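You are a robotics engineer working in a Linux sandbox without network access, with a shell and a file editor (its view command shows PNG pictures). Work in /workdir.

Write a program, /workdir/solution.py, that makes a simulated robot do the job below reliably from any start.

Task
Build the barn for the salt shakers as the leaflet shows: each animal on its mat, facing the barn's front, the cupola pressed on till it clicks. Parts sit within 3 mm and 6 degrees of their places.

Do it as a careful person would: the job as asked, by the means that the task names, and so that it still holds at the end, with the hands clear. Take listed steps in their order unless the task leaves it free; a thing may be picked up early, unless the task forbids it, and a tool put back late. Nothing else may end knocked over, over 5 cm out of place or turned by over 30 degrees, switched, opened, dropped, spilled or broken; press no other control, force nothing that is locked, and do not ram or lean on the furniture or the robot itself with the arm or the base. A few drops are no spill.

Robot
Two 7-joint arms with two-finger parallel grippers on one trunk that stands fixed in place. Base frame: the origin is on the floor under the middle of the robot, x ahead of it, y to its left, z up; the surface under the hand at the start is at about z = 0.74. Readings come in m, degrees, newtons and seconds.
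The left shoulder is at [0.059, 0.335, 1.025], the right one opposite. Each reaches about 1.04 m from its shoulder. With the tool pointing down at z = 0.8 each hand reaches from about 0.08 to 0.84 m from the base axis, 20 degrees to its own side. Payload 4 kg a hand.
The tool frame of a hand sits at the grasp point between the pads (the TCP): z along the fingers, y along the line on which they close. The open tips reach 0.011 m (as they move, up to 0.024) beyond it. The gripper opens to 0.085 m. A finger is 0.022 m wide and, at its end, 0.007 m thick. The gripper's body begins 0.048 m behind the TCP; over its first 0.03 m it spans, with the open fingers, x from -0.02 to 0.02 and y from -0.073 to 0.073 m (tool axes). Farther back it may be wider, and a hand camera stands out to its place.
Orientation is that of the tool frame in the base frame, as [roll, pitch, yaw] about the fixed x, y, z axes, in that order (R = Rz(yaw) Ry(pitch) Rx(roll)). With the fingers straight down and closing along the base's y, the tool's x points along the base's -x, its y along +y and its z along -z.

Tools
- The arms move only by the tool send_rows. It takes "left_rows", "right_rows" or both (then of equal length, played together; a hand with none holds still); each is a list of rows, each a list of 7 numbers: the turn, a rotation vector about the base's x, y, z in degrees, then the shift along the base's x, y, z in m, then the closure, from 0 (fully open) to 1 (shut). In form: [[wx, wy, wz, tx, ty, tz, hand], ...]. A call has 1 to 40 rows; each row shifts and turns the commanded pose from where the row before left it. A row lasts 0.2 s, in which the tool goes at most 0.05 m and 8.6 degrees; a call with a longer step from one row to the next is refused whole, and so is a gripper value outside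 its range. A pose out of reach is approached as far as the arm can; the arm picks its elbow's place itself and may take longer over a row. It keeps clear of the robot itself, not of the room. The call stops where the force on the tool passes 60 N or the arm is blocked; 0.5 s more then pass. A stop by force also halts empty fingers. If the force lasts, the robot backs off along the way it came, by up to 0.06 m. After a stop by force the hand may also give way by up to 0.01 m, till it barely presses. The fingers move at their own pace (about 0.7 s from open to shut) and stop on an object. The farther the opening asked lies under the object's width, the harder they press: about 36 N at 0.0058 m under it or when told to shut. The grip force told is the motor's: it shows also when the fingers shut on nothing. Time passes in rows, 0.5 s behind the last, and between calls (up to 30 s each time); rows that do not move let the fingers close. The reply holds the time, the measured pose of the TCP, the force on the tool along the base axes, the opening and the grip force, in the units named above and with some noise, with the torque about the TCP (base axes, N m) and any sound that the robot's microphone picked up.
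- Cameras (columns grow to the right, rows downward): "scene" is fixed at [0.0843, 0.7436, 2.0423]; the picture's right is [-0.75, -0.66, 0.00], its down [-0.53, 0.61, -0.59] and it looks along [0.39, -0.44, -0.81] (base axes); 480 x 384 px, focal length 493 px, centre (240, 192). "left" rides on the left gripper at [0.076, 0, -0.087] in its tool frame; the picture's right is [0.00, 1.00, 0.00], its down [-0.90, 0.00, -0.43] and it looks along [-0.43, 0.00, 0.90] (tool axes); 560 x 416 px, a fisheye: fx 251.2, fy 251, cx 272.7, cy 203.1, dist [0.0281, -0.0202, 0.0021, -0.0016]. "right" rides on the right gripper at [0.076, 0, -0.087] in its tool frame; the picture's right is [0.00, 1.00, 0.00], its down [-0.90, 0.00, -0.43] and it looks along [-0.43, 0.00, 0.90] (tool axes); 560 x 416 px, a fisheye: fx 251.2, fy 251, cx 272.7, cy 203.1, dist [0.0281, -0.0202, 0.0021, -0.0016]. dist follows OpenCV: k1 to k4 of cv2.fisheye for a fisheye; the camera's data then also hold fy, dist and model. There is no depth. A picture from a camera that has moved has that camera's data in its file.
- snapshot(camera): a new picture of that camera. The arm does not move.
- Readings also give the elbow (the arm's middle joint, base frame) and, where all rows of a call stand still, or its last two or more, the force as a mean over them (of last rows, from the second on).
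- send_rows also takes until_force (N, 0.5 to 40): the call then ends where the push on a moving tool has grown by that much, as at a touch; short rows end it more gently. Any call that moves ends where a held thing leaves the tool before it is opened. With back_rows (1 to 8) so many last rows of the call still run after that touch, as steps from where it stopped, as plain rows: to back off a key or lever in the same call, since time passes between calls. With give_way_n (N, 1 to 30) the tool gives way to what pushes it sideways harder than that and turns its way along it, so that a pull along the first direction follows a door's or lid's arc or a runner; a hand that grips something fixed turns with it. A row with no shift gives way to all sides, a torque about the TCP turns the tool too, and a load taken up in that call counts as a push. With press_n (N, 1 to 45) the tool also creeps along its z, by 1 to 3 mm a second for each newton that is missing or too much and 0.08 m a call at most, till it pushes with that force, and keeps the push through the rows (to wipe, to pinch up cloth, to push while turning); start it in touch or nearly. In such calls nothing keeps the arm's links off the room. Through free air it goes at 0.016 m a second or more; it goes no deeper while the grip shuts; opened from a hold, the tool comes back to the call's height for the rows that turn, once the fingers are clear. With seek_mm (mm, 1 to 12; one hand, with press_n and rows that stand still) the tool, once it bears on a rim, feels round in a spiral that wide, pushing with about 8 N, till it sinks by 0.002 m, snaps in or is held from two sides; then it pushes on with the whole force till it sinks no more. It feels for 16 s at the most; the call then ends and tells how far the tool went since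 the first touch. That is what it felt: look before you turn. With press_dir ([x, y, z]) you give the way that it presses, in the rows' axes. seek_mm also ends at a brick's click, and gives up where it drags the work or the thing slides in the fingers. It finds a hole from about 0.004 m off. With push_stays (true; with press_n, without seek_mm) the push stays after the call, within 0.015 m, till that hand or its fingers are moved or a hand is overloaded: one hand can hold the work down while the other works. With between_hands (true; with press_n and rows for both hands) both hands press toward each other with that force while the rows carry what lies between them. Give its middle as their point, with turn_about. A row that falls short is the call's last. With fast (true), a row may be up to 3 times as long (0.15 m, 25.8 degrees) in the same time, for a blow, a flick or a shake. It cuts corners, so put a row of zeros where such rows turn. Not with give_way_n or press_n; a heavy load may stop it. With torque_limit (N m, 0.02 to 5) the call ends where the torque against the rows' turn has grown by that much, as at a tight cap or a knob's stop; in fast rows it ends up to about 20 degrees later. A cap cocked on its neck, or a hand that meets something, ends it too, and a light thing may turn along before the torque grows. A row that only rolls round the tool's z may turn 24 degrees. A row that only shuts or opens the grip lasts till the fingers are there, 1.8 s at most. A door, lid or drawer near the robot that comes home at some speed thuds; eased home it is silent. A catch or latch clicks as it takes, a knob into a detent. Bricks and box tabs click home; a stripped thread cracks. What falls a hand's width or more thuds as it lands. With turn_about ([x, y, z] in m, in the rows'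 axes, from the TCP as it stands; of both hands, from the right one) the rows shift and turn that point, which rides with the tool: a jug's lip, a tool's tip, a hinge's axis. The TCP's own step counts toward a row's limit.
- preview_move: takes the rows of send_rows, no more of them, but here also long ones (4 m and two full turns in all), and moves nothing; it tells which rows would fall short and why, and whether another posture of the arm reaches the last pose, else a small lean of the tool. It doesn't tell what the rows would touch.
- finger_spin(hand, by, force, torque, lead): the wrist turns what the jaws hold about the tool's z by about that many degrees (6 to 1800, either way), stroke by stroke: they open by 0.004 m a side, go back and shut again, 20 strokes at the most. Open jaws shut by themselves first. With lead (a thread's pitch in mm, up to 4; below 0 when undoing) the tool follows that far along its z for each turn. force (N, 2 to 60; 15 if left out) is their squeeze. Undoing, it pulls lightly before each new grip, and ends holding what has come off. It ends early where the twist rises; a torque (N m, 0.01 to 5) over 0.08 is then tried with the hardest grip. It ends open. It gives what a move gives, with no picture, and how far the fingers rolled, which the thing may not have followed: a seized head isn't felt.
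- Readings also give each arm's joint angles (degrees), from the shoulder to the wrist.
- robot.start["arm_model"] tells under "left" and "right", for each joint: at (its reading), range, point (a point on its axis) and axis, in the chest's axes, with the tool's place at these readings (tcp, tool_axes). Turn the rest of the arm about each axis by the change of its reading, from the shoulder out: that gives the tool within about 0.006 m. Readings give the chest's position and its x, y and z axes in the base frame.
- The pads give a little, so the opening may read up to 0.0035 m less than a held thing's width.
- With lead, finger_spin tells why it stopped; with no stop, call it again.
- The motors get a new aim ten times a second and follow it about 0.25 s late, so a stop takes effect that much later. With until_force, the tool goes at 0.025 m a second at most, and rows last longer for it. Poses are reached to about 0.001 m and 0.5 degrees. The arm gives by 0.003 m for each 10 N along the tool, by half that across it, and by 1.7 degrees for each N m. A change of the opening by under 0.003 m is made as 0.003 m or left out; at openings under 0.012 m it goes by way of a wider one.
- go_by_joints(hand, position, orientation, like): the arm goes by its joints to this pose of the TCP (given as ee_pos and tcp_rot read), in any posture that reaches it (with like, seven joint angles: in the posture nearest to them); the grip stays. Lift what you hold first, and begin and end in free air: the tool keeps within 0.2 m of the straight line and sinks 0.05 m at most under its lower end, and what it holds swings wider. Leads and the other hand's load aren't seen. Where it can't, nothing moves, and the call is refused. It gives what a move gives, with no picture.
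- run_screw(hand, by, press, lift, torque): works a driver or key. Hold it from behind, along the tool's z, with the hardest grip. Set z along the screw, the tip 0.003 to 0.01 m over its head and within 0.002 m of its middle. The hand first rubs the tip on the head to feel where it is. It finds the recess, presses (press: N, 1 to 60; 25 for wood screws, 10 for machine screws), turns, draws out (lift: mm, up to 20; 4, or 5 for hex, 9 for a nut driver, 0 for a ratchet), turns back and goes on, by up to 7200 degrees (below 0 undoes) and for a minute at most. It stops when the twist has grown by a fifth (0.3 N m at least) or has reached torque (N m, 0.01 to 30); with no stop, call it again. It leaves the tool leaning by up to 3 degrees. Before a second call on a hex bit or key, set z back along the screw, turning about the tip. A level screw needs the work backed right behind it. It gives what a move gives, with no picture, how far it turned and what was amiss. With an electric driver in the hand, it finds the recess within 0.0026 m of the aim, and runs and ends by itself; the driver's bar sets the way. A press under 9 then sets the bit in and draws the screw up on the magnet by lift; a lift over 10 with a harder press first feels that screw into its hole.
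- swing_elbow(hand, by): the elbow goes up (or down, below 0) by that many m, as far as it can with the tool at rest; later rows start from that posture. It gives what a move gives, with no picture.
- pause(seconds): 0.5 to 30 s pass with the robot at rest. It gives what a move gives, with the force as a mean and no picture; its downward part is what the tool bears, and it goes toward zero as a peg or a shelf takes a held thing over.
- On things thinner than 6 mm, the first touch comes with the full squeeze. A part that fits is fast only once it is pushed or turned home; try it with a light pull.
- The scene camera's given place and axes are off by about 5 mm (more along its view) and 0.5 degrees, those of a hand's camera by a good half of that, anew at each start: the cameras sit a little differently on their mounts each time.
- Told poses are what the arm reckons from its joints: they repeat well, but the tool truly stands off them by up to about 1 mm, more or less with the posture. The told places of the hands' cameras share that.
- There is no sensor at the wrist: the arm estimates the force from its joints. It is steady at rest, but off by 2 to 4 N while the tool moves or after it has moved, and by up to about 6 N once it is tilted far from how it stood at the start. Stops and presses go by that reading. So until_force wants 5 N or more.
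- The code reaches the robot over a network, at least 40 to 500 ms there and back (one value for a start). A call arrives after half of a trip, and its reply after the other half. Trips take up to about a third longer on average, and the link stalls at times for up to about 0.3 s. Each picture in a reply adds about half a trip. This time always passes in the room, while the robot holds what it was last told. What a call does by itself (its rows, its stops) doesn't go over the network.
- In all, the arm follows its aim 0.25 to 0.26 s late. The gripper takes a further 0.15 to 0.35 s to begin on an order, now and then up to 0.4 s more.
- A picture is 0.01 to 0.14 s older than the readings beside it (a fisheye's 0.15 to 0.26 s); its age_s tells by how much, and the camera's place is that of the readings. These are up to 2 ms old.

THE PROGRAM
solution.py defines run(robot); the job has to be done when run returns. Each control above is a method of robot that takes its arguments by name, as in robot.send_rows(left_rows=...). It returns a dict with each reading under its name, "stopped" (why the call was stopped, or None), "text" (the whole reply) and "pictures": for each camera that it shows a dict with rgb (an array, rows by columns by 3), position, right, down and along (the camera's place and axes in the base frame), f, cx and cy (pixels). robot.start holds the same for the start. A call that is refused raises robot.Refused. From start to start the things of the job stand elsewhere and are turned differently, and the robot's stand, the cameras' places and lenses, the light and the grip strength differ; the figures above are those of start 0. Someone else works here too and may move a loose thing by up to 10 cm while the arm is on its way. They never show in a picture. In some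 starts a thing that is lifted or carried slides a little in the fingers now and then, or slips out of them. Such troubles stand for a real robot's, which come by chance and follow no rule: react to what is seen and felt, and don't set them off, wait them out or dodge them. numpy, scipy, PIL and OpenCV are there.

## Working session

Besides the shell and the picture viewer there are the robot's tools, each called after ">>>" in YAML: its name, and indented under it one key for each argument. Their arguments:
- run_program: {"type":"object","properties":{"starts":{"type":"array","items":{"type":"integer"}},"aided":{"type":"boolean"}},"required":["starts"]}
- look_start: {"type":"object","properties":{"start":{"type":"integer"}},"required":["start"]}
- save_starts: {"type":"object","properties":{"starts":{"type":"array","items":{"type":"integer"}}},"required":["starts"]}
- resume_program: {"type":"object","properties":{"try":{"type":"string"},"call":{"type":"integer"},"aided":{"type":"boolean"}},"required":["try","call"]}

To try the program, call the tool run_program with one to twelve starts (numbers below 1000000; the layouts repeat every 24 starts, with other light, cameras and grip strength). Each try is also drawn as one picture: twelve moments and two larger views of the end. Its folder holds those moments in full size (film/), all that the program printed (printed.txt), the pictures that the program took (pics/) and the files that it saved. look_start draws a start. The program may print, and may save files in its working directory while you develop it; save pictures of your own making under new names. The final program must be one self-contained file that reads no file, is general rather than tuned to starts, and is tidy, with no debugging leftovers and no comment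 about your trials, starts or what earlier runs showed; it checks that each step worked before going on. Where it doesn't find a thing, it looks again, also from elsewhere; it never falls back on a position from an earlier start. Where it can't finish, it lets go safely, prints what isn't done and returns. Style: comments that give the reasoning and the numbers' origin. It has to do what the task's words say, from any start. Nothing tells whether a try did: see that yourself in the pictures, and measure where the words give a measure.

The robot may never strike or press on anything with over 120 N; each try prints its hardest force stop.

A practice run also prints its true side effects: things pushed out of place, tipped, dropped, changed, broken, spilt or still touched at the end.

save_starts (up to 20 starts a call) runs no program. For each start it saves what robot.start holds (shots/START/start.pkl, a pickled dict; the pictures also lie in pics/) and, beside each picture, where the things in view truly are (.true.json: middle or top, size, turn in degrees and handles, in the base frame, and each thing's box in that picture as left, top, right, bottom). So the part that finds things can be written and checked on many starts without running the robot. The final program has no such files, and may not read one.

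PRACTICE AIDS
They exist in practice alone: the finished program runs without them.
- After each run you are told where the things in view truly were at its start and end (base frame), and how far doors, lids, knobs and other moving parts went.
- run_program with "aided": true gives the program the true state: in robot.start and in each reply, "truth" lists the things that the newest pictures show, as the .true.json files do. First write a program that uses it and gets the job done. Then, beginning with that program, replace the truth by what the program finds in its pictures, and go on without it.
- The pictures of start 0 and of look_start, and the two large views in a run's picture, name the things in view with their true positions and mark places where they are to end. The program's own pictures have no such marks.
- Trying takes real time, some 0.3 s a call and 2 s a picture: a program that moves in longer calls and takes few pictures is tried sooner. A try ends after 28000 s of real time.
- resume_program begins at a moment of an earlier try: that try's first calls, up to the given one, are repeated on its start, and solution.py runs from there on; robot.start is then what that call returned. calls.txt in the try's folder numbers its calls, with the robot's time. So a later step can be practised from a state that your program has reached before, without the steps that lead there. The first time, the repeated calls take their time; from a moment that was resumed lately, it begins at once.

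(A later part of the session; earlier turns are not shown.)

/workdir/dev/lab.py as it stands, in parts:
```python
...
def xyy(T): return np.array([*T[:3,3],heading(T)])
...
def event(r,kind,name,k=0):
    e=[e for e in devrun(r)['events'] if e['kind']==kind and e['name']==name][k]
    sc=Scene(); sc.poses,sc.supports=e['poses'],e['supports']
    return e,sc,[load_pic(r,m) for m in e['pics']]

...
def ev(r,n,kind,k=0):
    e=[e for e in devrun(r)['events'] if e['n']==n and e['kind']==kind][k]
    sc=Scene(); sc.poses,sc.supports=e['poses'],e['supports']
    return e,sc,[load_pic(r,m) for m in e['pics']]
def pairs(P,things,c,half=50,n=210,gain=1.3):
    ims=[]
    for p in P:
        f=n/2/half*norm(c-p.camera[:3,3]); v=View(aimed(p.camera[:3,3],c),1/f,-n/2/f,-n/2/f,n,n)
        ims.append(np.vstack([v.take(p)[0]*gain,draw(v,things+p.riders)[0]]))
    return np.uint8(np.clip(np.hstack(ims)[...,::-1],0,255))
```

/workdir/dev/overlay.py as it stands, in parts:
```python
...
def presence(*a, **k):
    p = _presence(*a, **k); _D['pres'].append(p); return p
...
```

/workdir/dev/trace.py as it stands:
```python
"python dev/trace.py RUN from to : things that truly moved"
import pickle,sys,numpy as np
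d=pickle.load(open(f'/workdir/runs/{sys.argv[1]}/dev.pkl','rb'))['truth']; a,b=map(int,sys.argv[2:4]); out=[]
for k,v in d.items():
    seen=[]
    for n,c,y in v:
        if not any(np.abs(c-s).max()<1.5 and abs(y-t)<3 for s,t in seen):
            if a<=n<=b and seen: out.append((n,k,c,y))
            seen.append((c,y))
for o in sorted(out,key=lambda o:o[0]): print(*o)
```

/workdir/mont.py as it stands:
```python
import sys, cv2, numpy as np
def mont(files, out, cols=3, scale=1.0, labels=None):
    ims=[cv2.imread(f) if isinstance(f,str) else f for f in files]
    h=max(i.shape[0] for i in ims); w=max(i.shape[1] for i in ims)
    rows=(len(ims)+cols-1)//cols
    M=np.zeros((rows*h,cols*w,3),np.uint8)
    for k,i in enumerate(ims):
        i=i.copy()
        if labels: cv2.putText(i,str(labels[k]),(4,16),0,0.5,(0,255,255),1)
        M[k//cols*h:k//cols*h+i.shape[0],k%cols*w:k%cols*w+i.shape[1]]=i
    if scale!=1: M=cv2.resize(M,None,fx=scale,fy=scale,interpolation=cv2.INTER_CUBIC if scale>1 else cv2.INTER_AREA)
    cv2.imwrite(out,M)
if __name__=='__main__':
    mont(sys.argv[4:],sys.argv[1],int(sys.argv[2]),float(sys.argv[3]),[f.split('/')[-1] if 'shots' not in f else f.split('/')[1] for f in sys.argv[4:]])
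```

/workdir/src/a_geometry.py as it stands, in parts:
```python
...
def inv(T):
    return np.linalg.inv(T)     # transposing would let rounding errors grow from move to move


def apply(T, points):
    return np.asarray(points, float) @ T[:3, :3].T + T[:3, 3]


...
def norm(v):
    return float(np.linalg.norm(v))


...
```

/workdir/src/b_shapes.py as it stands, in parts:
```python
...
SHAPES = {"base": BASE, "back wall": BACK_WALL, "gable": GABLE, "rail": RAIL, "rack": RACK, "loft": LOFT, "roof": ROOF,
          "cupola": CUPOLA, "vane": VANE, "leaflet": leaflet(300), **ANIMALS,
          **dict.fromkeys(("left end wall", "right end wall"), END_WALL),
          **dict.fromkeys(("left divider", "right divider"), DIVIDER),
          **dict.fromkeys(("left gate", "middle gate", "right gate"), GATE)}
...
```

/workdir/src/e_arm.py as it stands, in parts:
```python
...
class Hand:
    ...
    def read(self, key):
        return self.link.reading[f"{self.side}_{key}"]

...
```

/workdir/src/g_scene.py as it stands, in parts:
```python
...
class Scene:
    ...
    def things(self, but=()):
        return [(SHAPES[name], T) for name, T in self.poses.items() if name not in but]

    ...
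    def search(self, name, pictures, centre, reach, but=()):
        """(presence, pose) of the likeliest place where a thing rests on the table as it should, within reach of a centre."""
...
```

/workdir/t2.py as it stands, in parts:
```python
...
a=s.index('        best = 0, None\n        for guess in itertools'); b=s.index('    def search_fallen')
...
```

View /workdir/v/a.png

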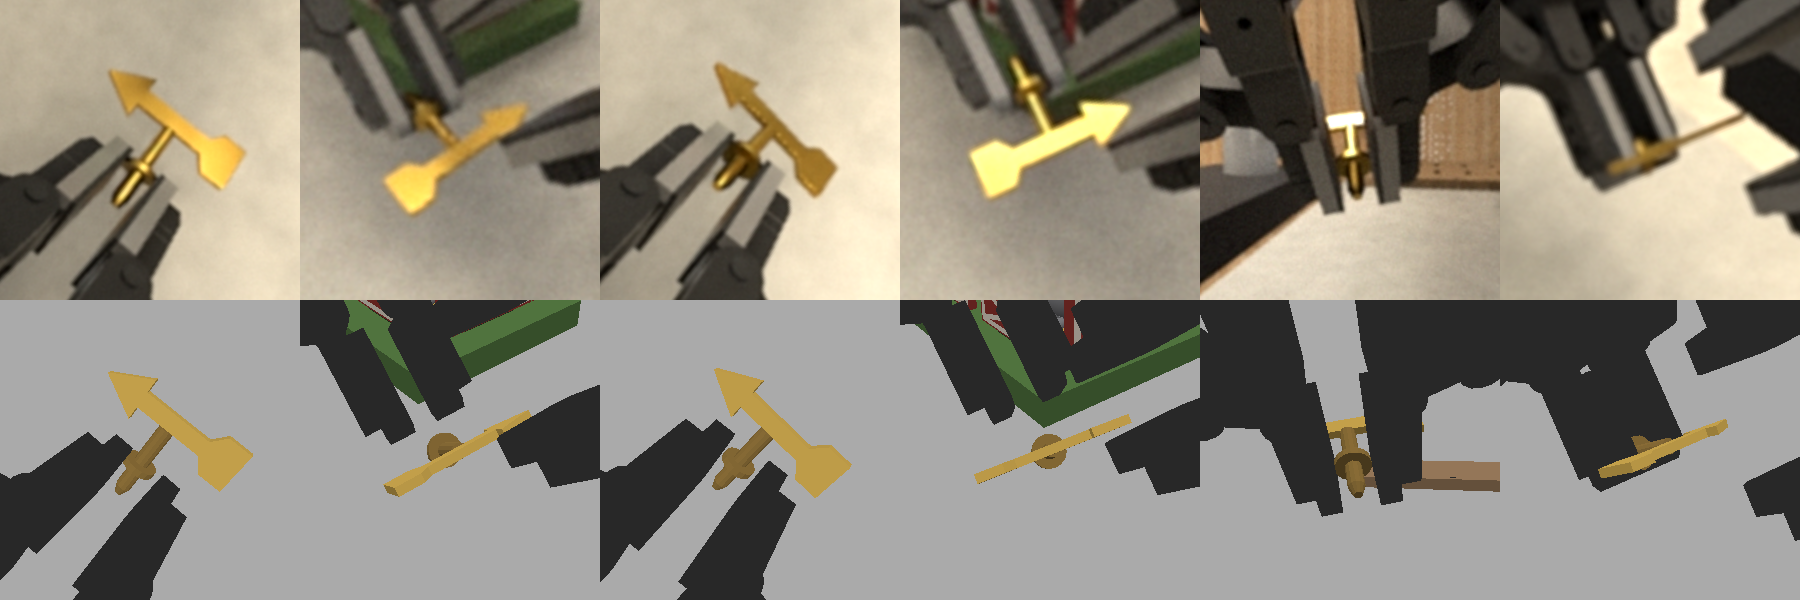

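```bash
cd /workdir && cat > dev/slides.py <<'E'
"python dev/slides.py RUN... : first in-hand measurement after each grip (thing's frame shift)"
import sys,re,glob,numpy as np
for r in sys.argv[1:]:
  for d in sorted(glob.glob(f'/workdir/runs/{r}*')):
    out=[]; cur=None; n=0
    for l in open(d+'/log.txt'):
        if ' GRIP ' in l: cur=re.search(r'GRIP (.*) (left|right) tip',l)[1]; n+=1
        if ' lower ' in l: cur=None
        if 'RECOVER' in l and 'slipped' in l: out.append(f'OUT:{cur}')
        m=re.search(r'measure (.*) views.*p([\d.]+) shift \[([^]]*)\]',l)
        if m and cur==m[1]:
            s=np.array(m[3].split(),float)
            if np.linalg.norm(s[:3])>3.5 or np.linalg.norm(s[3:])>6: out.append(f'{cur}({" ".join("%.0f"%x for x in s)})')
    print(d.split('/')[-1],n,'grips:',', '.join(out))
E
python dev/slides.py 020 019
```

```text
020_start44 22 grips: left divider(-0 -1 -6 -0 1 0), OUT:rail, rail(-7 -2 1 2 1 40)
020_start45 28 grips: rabbit(-0 -1 -4 0 1 1), OUT:left gate, loft(1 0 -5 -0 0 -0), vane(1 -16 -7 5 2 0), vane(-1 -7 -8 -2 -7 -4), OUT:vane, vane(1 1 -3 46 -1 0), OUT:vane, vane(-0 -3 -2 34 1 1), OUT:vane
020_start46 20 grips: 
020_start47 25 grips: hen(0 33 21 50 -1 2), vane(0 4 1 -40 -0 1), vane(4 1 2 -0 -1 0)
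020_start48 24 grips: cow(-0 19 2 40 -0 1)
020_start50 23 grips: cow(-1 -0 1 0 -2 8), cow(-2 -20 12 -43 2 10), loft(1 -0 -5 0 -0 -0), OUT:hen, hen(0 -52 6 -52 -0 0), owl(-0 33 12 34 -0 -3), rail(-1 1 -4 0 5 -0)
020_start51 24 grips: cow(1 -20 9 -43 -1 -1)
020_start53 25 grips: cow(1 19 2 40 0 0), left end wall(-0 -0 -7 -0 0 -0), cow(-30 -1 4 -0 31 10), middle gate(-0 2 -10 0 3 0), hen(0 -30 -4 -29 -0 2), vane(1 2 4 -7 1 -1)
020_start54 25 grips: hen(0 -31 -2 -32 -1 1), vane(3 -2 -11 29 -2 -2)
020_start58 22 grips: hen(0 -28 -0 -33 -1 1), vane(2 -2 -11 28 -0 -1)
020_start60 21 grips: cow(-0 -22 13 -45 2 1), owl(-1 -0 1 -1 2 -8), owl(-0 19 12 65 1 -1), hen(-1 -32 -1 -30 2 1)
020_start65 22 grips: 
019_start10 7 grips: 
019_start15 21 grips: 
019_start33 28 grips: owl(-0 1 -0 0 0 -7), pig(-1 0 0 2 -2 6)
019_start4 31 grips: OUT:None, OUT:gable
```

```bash
cd /workdir && cat > dev/slides.py <<'E'
"python dev/slides.py RUN... : in-hand measurements with a second (swung) hypothesis or a large shift"
import sys,re,glob,numpy as np
for r in sys.argv[1:]:
  for d in sorted(glob.glob(f'/workdir/runs/{r}*')):
    out={}; cur=None; n=0
    for l in open(d+'/log.txt'):
        if ' GRIP ' in l: cur=re.search(r'GRIP (.*) (left|right) tip',l)[1]; n+=1
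        if ' lower ' in l: cur=None
        if 'RECOVER' in l and 'slipped' in l: out[l.split()[0]]=[(f'OUT:{cur}',1)]
        m=re.search(r'measure (.*) views.*p([\d.]+) shift \[([^]]*)\]',l)
        if m and cur==m[1]:
            s=np.array(m[3].split(),float)
            out.setdefault(l.split()[0],[]).append((f'{cur} {m[2]}({" ".join("%.0f"%(x+0.001) for x in s)})',np.linalg.norm(s[:3])>3.5 or np.linalg.norm(s[3:])>6))
    print(d.split('/')[-1],n,'grips:','; '.join(k+' '+' / '.join(a for a,_ in v) for k,v in out.items() if any(b for _,b in v)))
E
python dev/slides.py 020
```

```text
020_start44 22 grips: 231 left divider 0.79(-0 -1 -6 0 1 0); 411 OUT:rail; 441 rail 0.39(1 2 1 2 0 0) / rail 0.39(-7 -2 1 2 1 40)
020_start45 28 grips: 164 rabbit 0.73(-0 -1 -4 0 1 1); 270 OUT:left gate; 318 loft 0.89(1 0 -5 -0 0 0); 485 vane 0.72(1 -16 -7 5 2 0); 496 vane 0.58(-1 -7 -8 -2 -7 -4); 500 OUT:vane; 526 vane 0.34(1 0 1 0 -1 -0) / vane 0.40(1 1 -3 46 -1 0); 534 OUT:vane; 572 vane 0.54(-0 -1 1 -4 2 -0) / vane 0.52(-0 -3 -2 34 1 1); 582 OUT:vane
020_start46 20 grips: 
020_start47 25 grips: 52 hen 0.53(0 0 -1 2 -0 2) / hen 0.55(0 33 21 50 -1 2); 552 vane 0.55(0 1 0 1 -0 0) / vane 0.54(0 4 1 -40 -0 1); 566 vane 0.84(4 1 2 0 -1 0)
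020_start48 24 grips: 36 cow 0.50(-0 -2 -0 -0 0 1) / cow 0.50(-0 19 3 40 -0 1)
020_start50 23 grips: 37 cow 0.38(-1 -0 1 0 -2 8) / cow 0.39(-2 -20 12 -43 3 10); 336 loft 0.89(1 -0 -5 0 0 0); 378 OUT:hen; 410 hen 0.51(0 -1 -0 -0 0 -0) / hen 0.45(0 -52 6 -52 -0 0); 432 owl 0.53(-0 1 -1 0 0 0) / owl 0.52(0 33 12 34 -0 -3); 452 rail 0.82(-1 1 -4 0 5 0)
020_start51 24 grips: 35 cow 0.33(-1 -1 -1 -1 1 -0) / cow 0.31(1 -20 9 -43 -1 -1)
020_start53 25 grips: 36 cow 0.54(1 -2 -1 0 1 -0) / cow 0.54(1 19 2 40 0 0); 187 left end wall 0.88(-0 -0 -7 0 0 0); 212 cow 0.50(-1 1 -1 0 1 -0) / cow 0.48(-30 -1 4 -0 31 10); 342 middle gate 0.76(-0 2 -10 0 3 0); 434 hen 0.44(-0 -1 -0 -1 -0 1) / hen 0.38(0 -30 -4 -29 -0 2); 558 vane 0.49(1 -1 3 3 1 -2) / vane 0.68(1 2 4 -7 1 -1)
020_start54 25 grips: 441 hen 0.45(-0 1 -0 1 -0 0) / hen 0.45(1 -31 -2 -32 -1 1); 555 vane 0.42(-0 1 -0 2 -1 -1) / vane 0.35(3 -2 -11 29 -2 -2)
020_start58 22 grips: 365 hen 0.47(-0 1 -0 0 -1 0) / hen 0.42(0 -28 -0 -33 -1 1); 493 vane 0.29(0 -0 0 1 -2 -0) / vane 0.26(2 -2 -11 28 -0 -1)
020_start60 21 grips: 36 cow 0.33(1 -2 -0 -1 0 0) / cow 0.37(-0 -22 13 -45 2 1); 54 owl 0.55(-1 -0 1 -1 2 -7) / owl 0.40(-0 19 12 65 1 -1); 380 hen 0.42(-0 0 -0 0 -1 -0) / hen 0.38(-1 -32 -1 -30 2 1)
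020_start65 22 grips: 
```

```bash
cd /workdir && cat src/c_vision.py src/d_search.py
```

```text
# ----------------------------------------------------------------------------
# Vision: draw the shapes where they are thought to be, and move them until the
# drawing's edges lie on the picture's. Edges are taken relative to the colours
# around them, so that neither exposure nor colour cast changes them.
# ----------------------------------------------------------------------------

FISHEYE_REACH = 1.10    # rad off the axis at which the fisheye's round frame begins


class Picture:
    """A hand camera's picture, with the true pose of the camera and what rode on the hand."""

    def __init__(self, data, camera, riders, blur=0.8):
        self.rgb = np.float32(data["rgb"])
        self.lens = {key: data[key] for key in ("f", "fy", "cx", "cy", "dist")}
        self.camera, self.riders, self.blur = camera, riders, blur

    def pixels(self, rays):
        """Where rays (in the camera's axes) meet the picture, and whether they do."""
        lens = self.lens
        off = np.hypot(rays[..., 0], rays[..., 1]) + 1e-9
        theta = np.arctan2(off, rays[..., 2])
        bent = theta * np.polyval([*lens["dist"][::-1], 1], theta * theta) / off
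        u, v = lens["f"] * bent * rays[..., 0] + lens["cx"] - 0.5, lens["fy"] * bent * rays[..., 1] + lens["cy"] - 0.5
        height, width = self.rgb.shape[:2]
        inside = (theta < FISHEYE_REACH) & (u > 1) & (v > 1) & (u < width - 2) & (v < height - 2)
        return np.float32(u), np.float32(v), inside

    def shows(self, points):
        return self.pixels(apply(inv(self.camera), points))[2]

    def move(self, by):
        """Take the picture to have been made from a slightly different pose."""
        self.camera, self.riders = by @ self.camera, [(shape, by @ T) for shape, T in self.riders]


class View:
    """A pinhole camera with square pixels of `pitch` rad; pixel (0, 0) looks along (left, top, 1)."""

    def __init__(self, eye, pitch, left, top, width, height):
        self.eye, self.pitch, self.left, self.top = eye, pitch, left, top
        self.width, self.height = width, height
        self.x = np.float32(left + pitch * np.arange(width))[None, :]
        self.y = np.float32(top + pitch * np.arange(height))[:, None]

    def finer(self, times):
        inset = self.pitch * (1 - 1 / times) / 2
        return View(self.eye, self.pitch / times, self.left - inset, self.top - inset,
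                    self.width * times, self.height * times)

    def rays(self):
        return np.dstack(np.broadcast_arrays(self.x, self.y, np.float32(1)))

    def window(self, points):
        """Rows and columns that cover points given in the view's axes, or None."""
        depth = points[:, 2]
        if depth.max() <= 1:
            return None
        if depth.min() <= 1:
            return slice(0, self.height), slice(0, self.width)
        at = (points[:, :2] / depth[:, None] - (self.left, self.top)) / self.pitch
        (c0, r0), (c1, r1) = np.maximum(at.min(0), 0), np.minimum(at.max(0) + 1, (self.width, self.height))
        return (slice(int(r0), int(r1)), slice(int(c0), int(c1))) if int(c0) < int(c1) and int(r0) < int(r1) else None

    def take(self, picture):
        """The picture as this view would have taken it, and where it has any."""
        u, v, inside = picture.pixels(self.rays() @ np.float32(self.eye[:3, :3].T @ picture.camera[:3, :3]))
        shrink = self.pitch * picture.lens["f"]
        rgb = cv2.GaussianBlur(picture.rgb, (0, 0), 0.35 * shrink) if shrink > 1.5 else picture.rgb
        return cv2.remap(rgb, u, v, cv2.INTER_CUBIC, borderMode=cv2.BORDER_REPLICATE), inside


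def aimed(origin, target):
    """A camera pose that looks at the target, with the world's up at the picture's top."""
    along = unit(target - origin)
    right = unit(np.cross(along + (1e-4, 0, 0), (0, 0, 1)))
    right = unit(right - along * (right @ along))
    return frame(origin, np.c_[right, np.cross(along, right), along])


def draw(view, things):
    """Colour, inverse depth and index (-1 for bare table) of the (shape, pose) things."""
    size = view.height, view.width
    colour, light = np.empty((*size, 3), np.float32), np.ones(size, np.float32)
    colour[:] = TABLE_GREY
    near, owner = np.zeros(size, np.float32), np.full(size, -1, np.int16)
    for index, (shape, T) in enumerate(things):
        eye = inv(T) @ view.eye
        seen = inv(eye)
        if view.window(apply(seen, shape.corners)) is None:
            continue
        for solid in shape.solids:
            window = view.window(apply(seen, solid.corners))
            if window is None:
                continue
            x, y = view.x[:, window[1]], view.y[window[0]]
            if solid.paint:
                rows, columns = np.nonzero(owner[window] == index)
                points = np.c_[x[0, columns], y[rows, 0], np.ones(len(rows))] / near[window][rows, columns, None]
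                inside = solid.outside(apply(eye, points)) < 0
                colour[window][rows[inside], columns[inside]] = solid.colour
                continue
            hit = solid.cast(eye, x, y)
            if hit is not None:
                ahead = hit[0] > near[window]
                near[window][ahead], owner[window][ahead], colour[window][ahead] = hit[0][ahead], index, solid.colour
                # The room is lit from above: in the pictures an upright face has 0.68 of a top's brightness.
                light[window][ahead] = 0.68 + 0.32 * (hit[1](ahead) @ T[2, :3]) if shape.shaded else 1
    return colour * light[..., None], near, owner


# Brightness and two colour differences. Colour counts more, since shadows leave it alone.
OPPONENTS = np.float32([[1 / 3, 1 / 3, 1 / 3], [1.2, -1.2, 0], [0.5, 0.5, -1]])


def slopes(image):
    return [cv2.Sobel(image, cv2.CV_32F, *order, scale=1 / 8) for order in ((1, 0), (0, 1))]


def edges(rgb, blur):
    """Six gradients a pixel, scaled so that any clear edge has about the same strength."""
    level = cv2.blur(cv2.blur(rgb, (21, 21)), (21, 21)) + 25       # the 25 keeps grain out of the blacks
    g = np.dstack([(s / level) @ OPPONENTS.T for s in slopes(cv2.GaussianBlur(rgb, (0, 0), blur))])
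    return g / np.sqrt(cv2.GaussianBlur((g * g).sum(2), (0, 0), 2.5) + 0.025 ** 2)[..., None]


def grown(mask, by):
    return cv2.dilate(np.uint8(mask), cv2.getStructuringElement(cv2.MORPH_ELLIPSE, (2 * by + 1,) * 2)) > 0


def framing(picture, things, coarseness):
    """A view that holds what a picture shows of some things, or None. Coarseness 1 keeps the picture's detail."""
    points = np.concatenate([apply(T, shape.skin(12)) for shape, T in things])
    points = points[picture.shows(points)]
    if len(points) < 4:
        return None
    origin = picture.camera[:3, 3]
    towards = points - origin
    eye = aimed(origin, origin + (towards / np.linalg.norm(towards, axis=1, keepdims=True)).mean(0))
    local = apply(inv(eye), points)
    flat = np.clip(local[:, :2] / np.maximum(local[:, 2:], 1), -1.6, 1.6)
    pitch = coarseness / picture.lens["f"]
    margin = 8 * pitch + 0.02
    low, span = flat.min(0) - margin, np.ptp(flat, axis=0) + 2 * margin
    pitch = max(pitch, coarseness * math.sqrt(span.prod() / 150000))
    return View(eye, pitch, *low, *(int(s / pitch) for s in span))


class Match:
    """The drawn edges of some things in one picture, as 3D points that can be moved over it."""

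    CELL = 7    # px; within a cell the drawn and the seen edges are taken to differ by one factor

    def __init__(self, picture, things, others, coarseness):
        self.count = 0
        view = self.view = framing(picture, things, coarseness)
        if view is None:
            return
        times = int(np.clip(math.sqrt(120000 / (view.width * view.height)), 1, 3))
        colour, near, owner = draw(view.finer(times), things + others + picture.riders)
        size = view.width, view.height
        own = (owner >= 0) & (owner < len(things))
        own_near = cv2.resize(cv2.dilate(near * own, np.ones((times, times), np.uint8)), size, interpolation=cv2.INTER_NEAREST_EXACT)
        other_near = cv2.resize(near * ~own, size, interpolation=cv2.INTER_NEAREST_EXACT)
        rgb, inside = view.take(picture)
        # An edge moves with the surface in front. Where that is another thing's, it tells nothing of ours.
        spread = cv2.dilate(own_near, cv2.getStructuringElement(cv2.MORPH_ELLIPSE, (7, 7)))
        usable = (spread > 0) & ~grown((other_near > 1.04 * spread) & (spread > 0) | ~inside, 3)
        self.rgb, self.drawn = rgb, cv2.resize(colour, size, interpolation=cv2.INTER_AREA)
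        self.seen = edges(rgb, 0.8)
        drawn = edges(self.drawn, math.hypot(0.8, picture.blur / (view.pitch * picture.lens["f"])))
        strength = cv2.GaussianBlur((drawn * drawn).sum(2), (0, 0), 1)
        rows, columns = np.nonzero(usable & (strength > 0.15))
        self.count = len(rows)
        if self.count == 0:
            return
        self.edges = drawn[rows, columns]
        self.slopes = np.stack([s[rows, columns] for s in slopes(drawn)], -1)
        self.points = apply(view.eye, view.rays()[rows, columns] / spread[rows, columns, None])
        self.cells = np.unique(rows // self.CELL * 10000 + columns // self.CELL, return_inverse=True)[1]

    def compare(self, move):
        """The seen edges under the points after a move, and the points in the view's axes."""
        view = self.view
        local = apply(inv(view.eye) @ move, self.points)
        at = np.float32((local[:, :2] / local[:, 2:] - (view.left, view.top)) / view.pitch)
        at = np.pad(at, ((0, -len(at) % 64), (0, 0))).reshape(-1, 64, 2)
        seen = [cv2.remap(self.seen[..., k:k + 3], at, None, cv2.INTER_CUBIC) for k in (0, 3)]
        return np.dstack(seen).reshape(-1, 6)[:self.count], local

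    def step(self, move, pivot):
        """Gauss-Newton's matrix and right side for a further shift and turn in the axes of `pivot`."""
        seen, local = self.compare(move)
        cells = self.cells
        both, drawn2, seen2 = (np.bincount(cells, (a * b).sum(1)) for a, b in
                               ((seen, self.edges), (self.edges, self.edges), (seen, seen)))
        gain = np.clip(both / drawn2, 0, 1.5)
        misfit = (seen2 - gain * both) / np.bincount(cells)
        weight = (1 / (0.1 + np.maximum(misfit, 0)))[cells]
        gain = gain[cells]
        pivot = inv(self.view.eye) @ pivot
        axes = pivot[:3, :3].T
        motion = np.concatenate([np.broadcast_to(axes, (self.count, 3, 3)),
                                 np.cross(axes, (local - pivot[:3, 3])[:, None]) * (math.pi / 180)], 1)
        flow = (motion[..., :2] - motion[..., 2:] * (local[:, :2] / local[:, 2:])[:, None]) \
            / (local[:, 2, None, None] * self.view.pitch)
        J = (self.slopes @ flow.transpose(0, 2, 1) * (gain * np.sqrt(weight))[:, None, None]).reshape(-1, 6)
        residual = ((seen - gain[:, None] * self.edges) * np.sqrt(weight)[:, None]).ravel()
        return J.T @ J, -J.T @ residual, (flow * flow).sum(2).mean(0) ** 0.5

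    def sums(self, move):
        seen = self.compare(move)[0]
        return np.array([(seen * self.edges).sum(), (self.edges ** 2).sum(), (seen ** 2).sum()])


class Fit:
    """What a fit found: the pose, how well its edges agree (-1 to 1), how many pixels
    took part, and the standard deviations (mm and degrees) that remain."""

    def __init__(self, T, score=0.0, count=0, doubt=np.full(6, np.inf)):
        self.pose, self.score, self.count, self.doubt = T, score, count, doubt


ON_TABLE = (30, 30, 0, 0, 0, 30)
SHARED_PIXELS = 60      # neighbouring pixels err together: this many count as one measurement


def fit(parts, guess, pictures, others=(), freedom=ON_TABLE, axes=np.eye(3), levels=(3, 1.7, 1)):
    """Refine the pose of a rigid group of (shape, pose in the group) from coarse to fine. `freedom` holds
    the standard deviations of the guess: shifts along and turns about `axes`, 0 for what is known."""
    free = np.flatnonzero(freedom)
    prior = 1 / np.array(freedom, float)[free] ** 2
    T, gone = guess, np.zeros(6)
    for coarseness in levels:
        things = [(shape, T @ place) for shape, place in parts]
        matches = [m for m in (Match(p, things, list(others), coarseness) for p in pictures) if m.count > 20]
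        if not matches:
            return Fit(T)
        drawn_at = inv(T)
        for _ in range(12):
            steps = [m.step(T @ drawn_at, frame(T[:3, 3], axes)) for m in matches]
            H = sum(s[0] for s in steps)[np.ix_(free, free)] / SHARED_PIXELS + np.diag(prior)
            delta = np.zeros(6)
            delta[free] = np.linalg.solve(H, sum(s[1] for s in steps)[free] / SHARED_PIXELS - prior * gone[free])
            pixels = max(norm(s[2] * delta) for s in steps)
            delta *= min(1, 1.5 / (pixels + 1e-9))
            gone += delta
            T = frame(T[:3, 3] + axes @ delta[:3], spin(axes @ delta[3:]) @ T[:3, :3])
            if pixels < 0.03:
                break
    both, drawn2, seen2 = sum(m.sums(T @ drawn_at) for m in matches)
    doubt = np.zeros(6)
    doubt[free] = np.sqrt(np.diag(np.linalg.inv(H)))
    return Fit(T, both / math.sqrt(drawn2 * seen2 + 1e-9), sum(m.count for m in matches), doubt)


# ----------------------------------------------------------------------------
# Search: slide drawings of a thing over a picture that has been bent into a
# view straight down. Such a view changes slowly with the thing's distance from
# the point under the camera and not at all with its bearing, so one set of
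# drawings serves a whole ring of tiles.
# ----------------------------------------------------------------------------

TILE = 80       # px; a drawing takes the middle half, which leaves half a tile to slide over


def overhead(origin, drop, grain, ahead, size):
    """A view straight down with pixels of `grain` mm at `drop` below, centred `ahead` along x."""
    half = grain * (size - 1) / 2
    return View(frame(origin, np.diag([1, -1, -1])), grain / drop, (ahead - half) / drop, -half / drop, size, size)


def spectrum(edge_image, weight):
    return fft.rfft2(np.dstack([edge_image, weight]).transpose(2, 0, 1))


def unexplained(picture, view, known):
    """The picture's edges in a view, less those that the known things account for."""
    rgb, inside = view.take(picture)
    colour, _, owner = draw(view, known + picture.riders)
    seen, drawn = edges(rgb, 1.0), edges(colour, 1.2)
    both, drawn2 = (cv2.GaussianBlur((e * drawn).sum(2), (0, 0), 1.5) for e in (seen, drawn))
    seen -= np.clip(both / (drawn2 + 0.02), 0, 1.5)[..., None] * drawn
    return seen * ~grown(~inside | (owner >= len(known)), 2)[..., None]


class Pattern:
    """The looks of a group of (shape, pose) parts in one way of resting on the table."""

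    def __init__(self, parts, rest):
        corners = np.concatenate([apply(rest @ place, shape.corners) for shape, place in parts])
        self.middle = (corners.min(0) + corners.max(0)) / 2
        self.radius = norm(np.ptp(corners, axis=0)) / 2
        self.parts, self.centred = parts, shifted(rest, -self.middle)
        self.grain = max(2.2, self.radius / 20)
        self.turns = 24 if self.radius < 60 else 40
        # Tiles lie half a tile apart, or closer for a thing so tall that its looks change quickly.
        self.stride = TILE // 2 if np.ptp(corners[:, 2]) < 200 else 6
        self.drawn = {}

    def drawings(self, drop, ahead):
        """Spectra of the group's edges and outline, turned step by step, `ahead` of a camera."""
        if (drop, ahead) in self.drawn:
            return self.drawn[drop, ahead]
        view = overhead((0, 0, drop), drop, self.grain, ahead, TILE).finer(2)
        spectra = []
        for yaw in np.arange(self.turns) * 360 / self.turns:
            T = pose(ahead, yaw=yaw) @ self.centred
            colour, _, owner = draw(view, [(shape, T @ place) for shape, place in self.parts])
            e = edges(cv2.resize(colour, (TILE, TILE), interpolation=cv2.INTER_AREA), 1.1)
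            spectra.append(spectrum(e / norm(e), np.float32(grown(owner[::2, ::2] >= 0, 2))).conj())
        return self.drawn.setdefault((drop, ahead), np.complex64(spectra))

    def sightings(self, picture, known, centre, reach):
        """(score, pose) of the best match in each tile of a picture within reach of a centre."""
        origin = picture.camera[:3, 3]
        drop, span = origin[2] - self.middle[2], self.grain * self.stride
        if drop < 60:
            return []
        # Look out to where the table is seen at 35 degrees.
        rings = int(min(1.4 * drop, norm(centre[:2] - origin[:2]) + reach) / span + 1.5)
        size = 2 * rings * self.stride + TILE
        seen = unexplained(picture, overhead(origin, drop, self.grain, 0, size), known)
        shifts = np.arange(-self.stride // 2, self.stride // 2 + 1)
        found = []
        for ring in range(rings):
            bearings = math.ceil(2 * math.pi * (ring + 0.3)) if ring else 1
            for bearing in np.arange(bearings) * 360 / bearings:
                tile = pose(*origin[:2], self.middle[2], bearing) @ pose(ring * span)
                if norm(tile[:2, 3] - centre[:2]) > reach + 0.7 * span or not picture.shows(tile[:3, 3]):
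                    continue
                turn = tile[:2, :2].T          # the picture's rows run against y
                start = (size - 1) / 2 + turn @ (np.array([ring * self.stride, 0]) - (TILE - 1) / 2)
                across, down = (cv2.warpAffine(seen[..., k:k + 3], np.c_[turn, start], (TILE, TILE),
                                               flags=cv2.INTER_LINEAR | cv2.WARP_INVERSE_MAP) for k in (0, 3))
                e = np.dstack([a * across + b * down for a, b in np.float32(turn.T)])
                product = spectrum(e, (e * e).sum(2)) * self.drawings(1.2 ** round(math.log(drop, 1.2)), ring * span)
                both, energy = (fft.irfft2(p)[:, shifts][:, :, shifts] for p in (product[:, :6].sum(1), product[:, 6]))
                score = both / np.sqrt(np.abs(energy) + 20)
                step, row, column = np.unravel_index(score.argmax(), score.shape)
                T = tile @ pose(self.grain * shifts[column], -self.grain * shifts[row], yaw=step * 360 / self.turns)
                if norm(T[:2, 3] - centre[:2]) < reach:
                    found.append((float(score.max()), T @ self.centred))
        return found


def candidates(parts, rests, pictures, known, centre, reach):
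    """Likely poses, best first, each with the place of the camera that saw it.
    A sighting counts more where another picture agrees with it."""
    found = []
    for rest in rests:
        pattern = Pattern(parts, rest)
        found += [(score, index, T) for index, picture in enumerate(pictures)
                  for score, T in pattern.sightings(picture, known, centre, reach)]
    found = sorted(found, key=lambda f: -f[0])[:60]
    close = max(12, pattern.radius / 6)

    def backing(index, T):
        return max((s for s, i, U in found if i != index and norm(U[:3, 3] - T[:3, 3]) < close), default=0)
    kept = []
    for _, index, T in sorted(found, key=lambda f: -f[0] - 0.5 * backing(*f[1:])):
        if not any(within(T, U, close, 25) for U, _ in kept):
            kept.append((T, pictures[index].camera[:3, 3]))
    return kept


def presence(things, pictures, others, doubt=0):
    """How well (-1 to 1) the things account for what the others leave unexplained where they stand.
    The less of them the pictures show, the nearer this is to `doubt`."""
    sums = np.zeros(3)
    for picture in pictures:
        view = framing(picture, things, 1.5)
        if view is None:
            continue
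        rgb, inside = view.take(picture)
        (without, _, hider), (colour, _, owner) = (draw(view, picture.riders + others + more) for more in ([], things))
        seen, without, drawn = edges(rgb, 0.8), edges(without, 1.1), edges(colour, 1.1)
        change = ((drawn - without) ** 2).sum(2) > 0.05
        change &= ~grown(~inside | (owner >= 0) & (owner < len(picture.riders)), 2)
        seen, drawn = (seen - 0.8 * without)[change], (drawn - without)[change]
        sums += (seen * drawn).sum(), (seen * seen).sum(), (drawn * drawn).sum()
    # The 25 is the strength of a few mm of edge: a scrap that happens to fit proves nothing.
    return (sums[0] + 25 * doubt) / math.sqrt((sums[1] + 25) * (sums[2] + 25))
```

```bash
cd /workdir && cat > t.py <<'E'
exec(open('dev/lab.py').read())
rows=[]
for r,n in (('020_start51',35),('020_start53',434),('020_start58',493)):
    e,sc,P=ev(r,n,'measure',0); T=e['T']; S=SHAPES[e['name']]
    rows.append(pairs(P,[(S,T)]+sc.things(),apply(T,S.middle),half=60,n=280))
    print([round(presence([(S,T)],[p],sc.things()),2) for p in P])
cv2.imwrite('v/a.png',np.hstack(rows))
E
python t.py
```

```text
[np.float64(0.22), np.float64(0.56)]
[np.float64(0.41), np.float64(0.45)]
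[np.float64(0.19), np.float64(0.51)]
```

View /workdir/v/a.png

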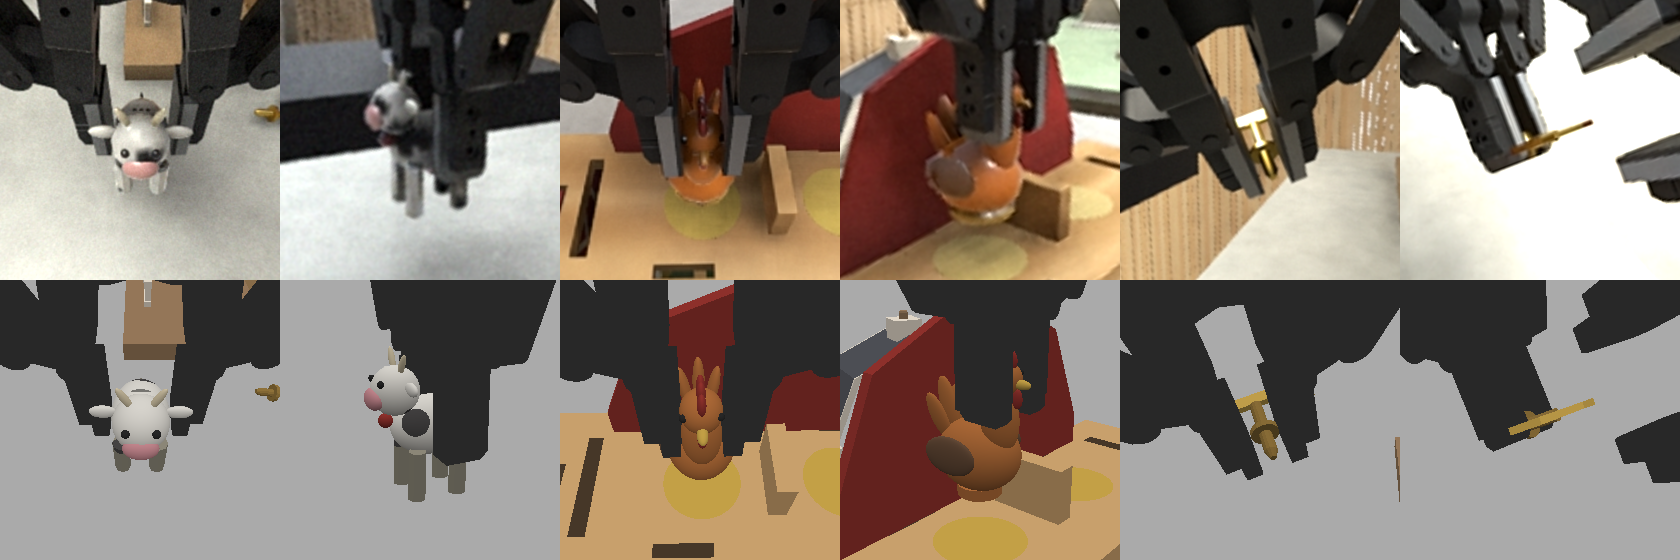

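```bash
cd /workdir && grep -E "vane" runs/020_start44/log.txt | grep -v "   \. " | cut -c1-160 | head -20; grep -E "vane" runs/020_start60/log.txt | grep -v "   \. " | cut -c1-160 | head -12; python dev/trace.py 020_start44 0 600 | grep -i vane; cat > t.py <<'E'
exec(open('dev/lab.py').read())
rows=[]
for r in ('020_start44','020_start60','020_start45'):
    e,sc,P=event(r,'stock','vane',-1 if r!='020_start45' else -2); T=sc.poses['vane']; print(xyy(T),xyy(inv(sc.poses['rack'])@T),xyy(inv(sc.poses['base'])@T),len(P))
    rows.append(pairs(P[:2],sc.things(),apply(T,(0,0,8)),half=80,n=280))
cv2.imwrite('v/a.png',np.hstack(rows))
E
python t.py
```

```text
  23   49.5 search vane () p0.87 (array([738.8,  92.2, 746.2, -41.4]), array([ 0. ,  1. , -0.2])) cpu 7
  23   49.5 plan vane ('1.0', 'left', None) cpu 0
  26   89.7 refit vane True p0.60 moved [ 0.4 -0.2 -0.9 -0. ] at [739.7  92.6 746.2 -41.4]
  26   89.7 GRIP vane left tip [ 0.  -5.6 -4.2] w 12.0 lean 8 open 32 margin 7.5
  29   94.9 refit vane True p0.75 moved [-0.2  0.   0.2 -0.1] at [739.4  92.6 746.2 -40.6]
  39  114.7 measure vane views [39, 38] p0.76 shift [0.2 0.6 1.3 1.1 0.1 0.3] rel 
  45  124.4 refit vane True p0.81 moved [0.2 0.  0.  0.1] at [ 739.3   98.6  746.2 -150.8]
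 514 1293.4 ===== vane
 514 1293.4 plan vane None cpu 1
 514 1293.4 !! fit_in the vane has no grasp that takes it to its place
 514 1293.4 !!!!! RECOVER vane the vane has no grasp that takes it to its place
 525 1322.3 search vane ([],) p0.86 (array([ 739.6,   98.1,  746.2, -150.1]), array([ 0. ,  1. , -0.2])) cpu 1
 525 1322.3 ===== vane
 525 1322.3 plan vane None cpu 0
 525 1322.3 !! fit_in the vane has no grasp that takes it to its place
 525 1322.3 !!!!! RECOVER vane the vane has no grasp that takes it to its place
 534 1355.0 search vane ([],) p0.85 (array([ 739.5,   98.2,  746.2, -149.9]), array([ 0. ,  1. , -0.2])) cpu 1
 534 1355.0 ===== vane
 534 1355.0 plan vane None cpu 0
 534 1355.0 !! fit_in the vane has no grasp that takes it to its place
  23   50.6 search vane () p0.80 (array([ 413.8,  290.9,  746.2, -149.7]), array([ 0. ,  1. , -0.2])) cpu 8
 254  663.0 refit vane True p0.78 moved [-0.7  0.   0.2 -0.1] at [ 414.3  291.4  746.2 -149.4]
 482 1244.0 ===== vane
 482 1244.0 plan vane None cpu 0
 482 1244.0 plan vane None cpu 0
 482 1244.0 plan vane None cpu 0
 482 1244.0 plan vane None cpu 0
 482 1244.0 !! fit_in the vane has no grasp that takes it to its place
 482 1244.0 !!!!! RECOVER vane the vane has no grasp that takes it to its place
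 492 1270.0 search vane ([],) p0.75 (array([ 413.3,  290.6,  746.2, -150.3]), array([ 0. ,  1. , -0.2])) cpu 1
 492 1270.0 ===== vane
 492 1270.0 plan vane None cpu 0
34 weather vane [735.  85. 762.] -42.0
35 weather vane [734. 106. 786.] -152.0
36 weather vane [734. 105. 771.] -152.0
41 weather vane [734. 105. 745.] -152.0
[ 738.8    98.12  746.2  -150.99] [160.27 230.5   -9.8  -51.57] [-77.2  145.82 -13.8  -90.56] 3
[ 413.39  290.7   746.2  -150.1 ] [ 102.68 -166.07   -9.8   -60.13] [-208.19 -161.16  -13.8   -59.31] 3
[ 429.64 -242.15 1101.5     6.52] [577.6   18.28 345.5   98.35] [ 216.34 -122.39  341.5    96.18] 3
```

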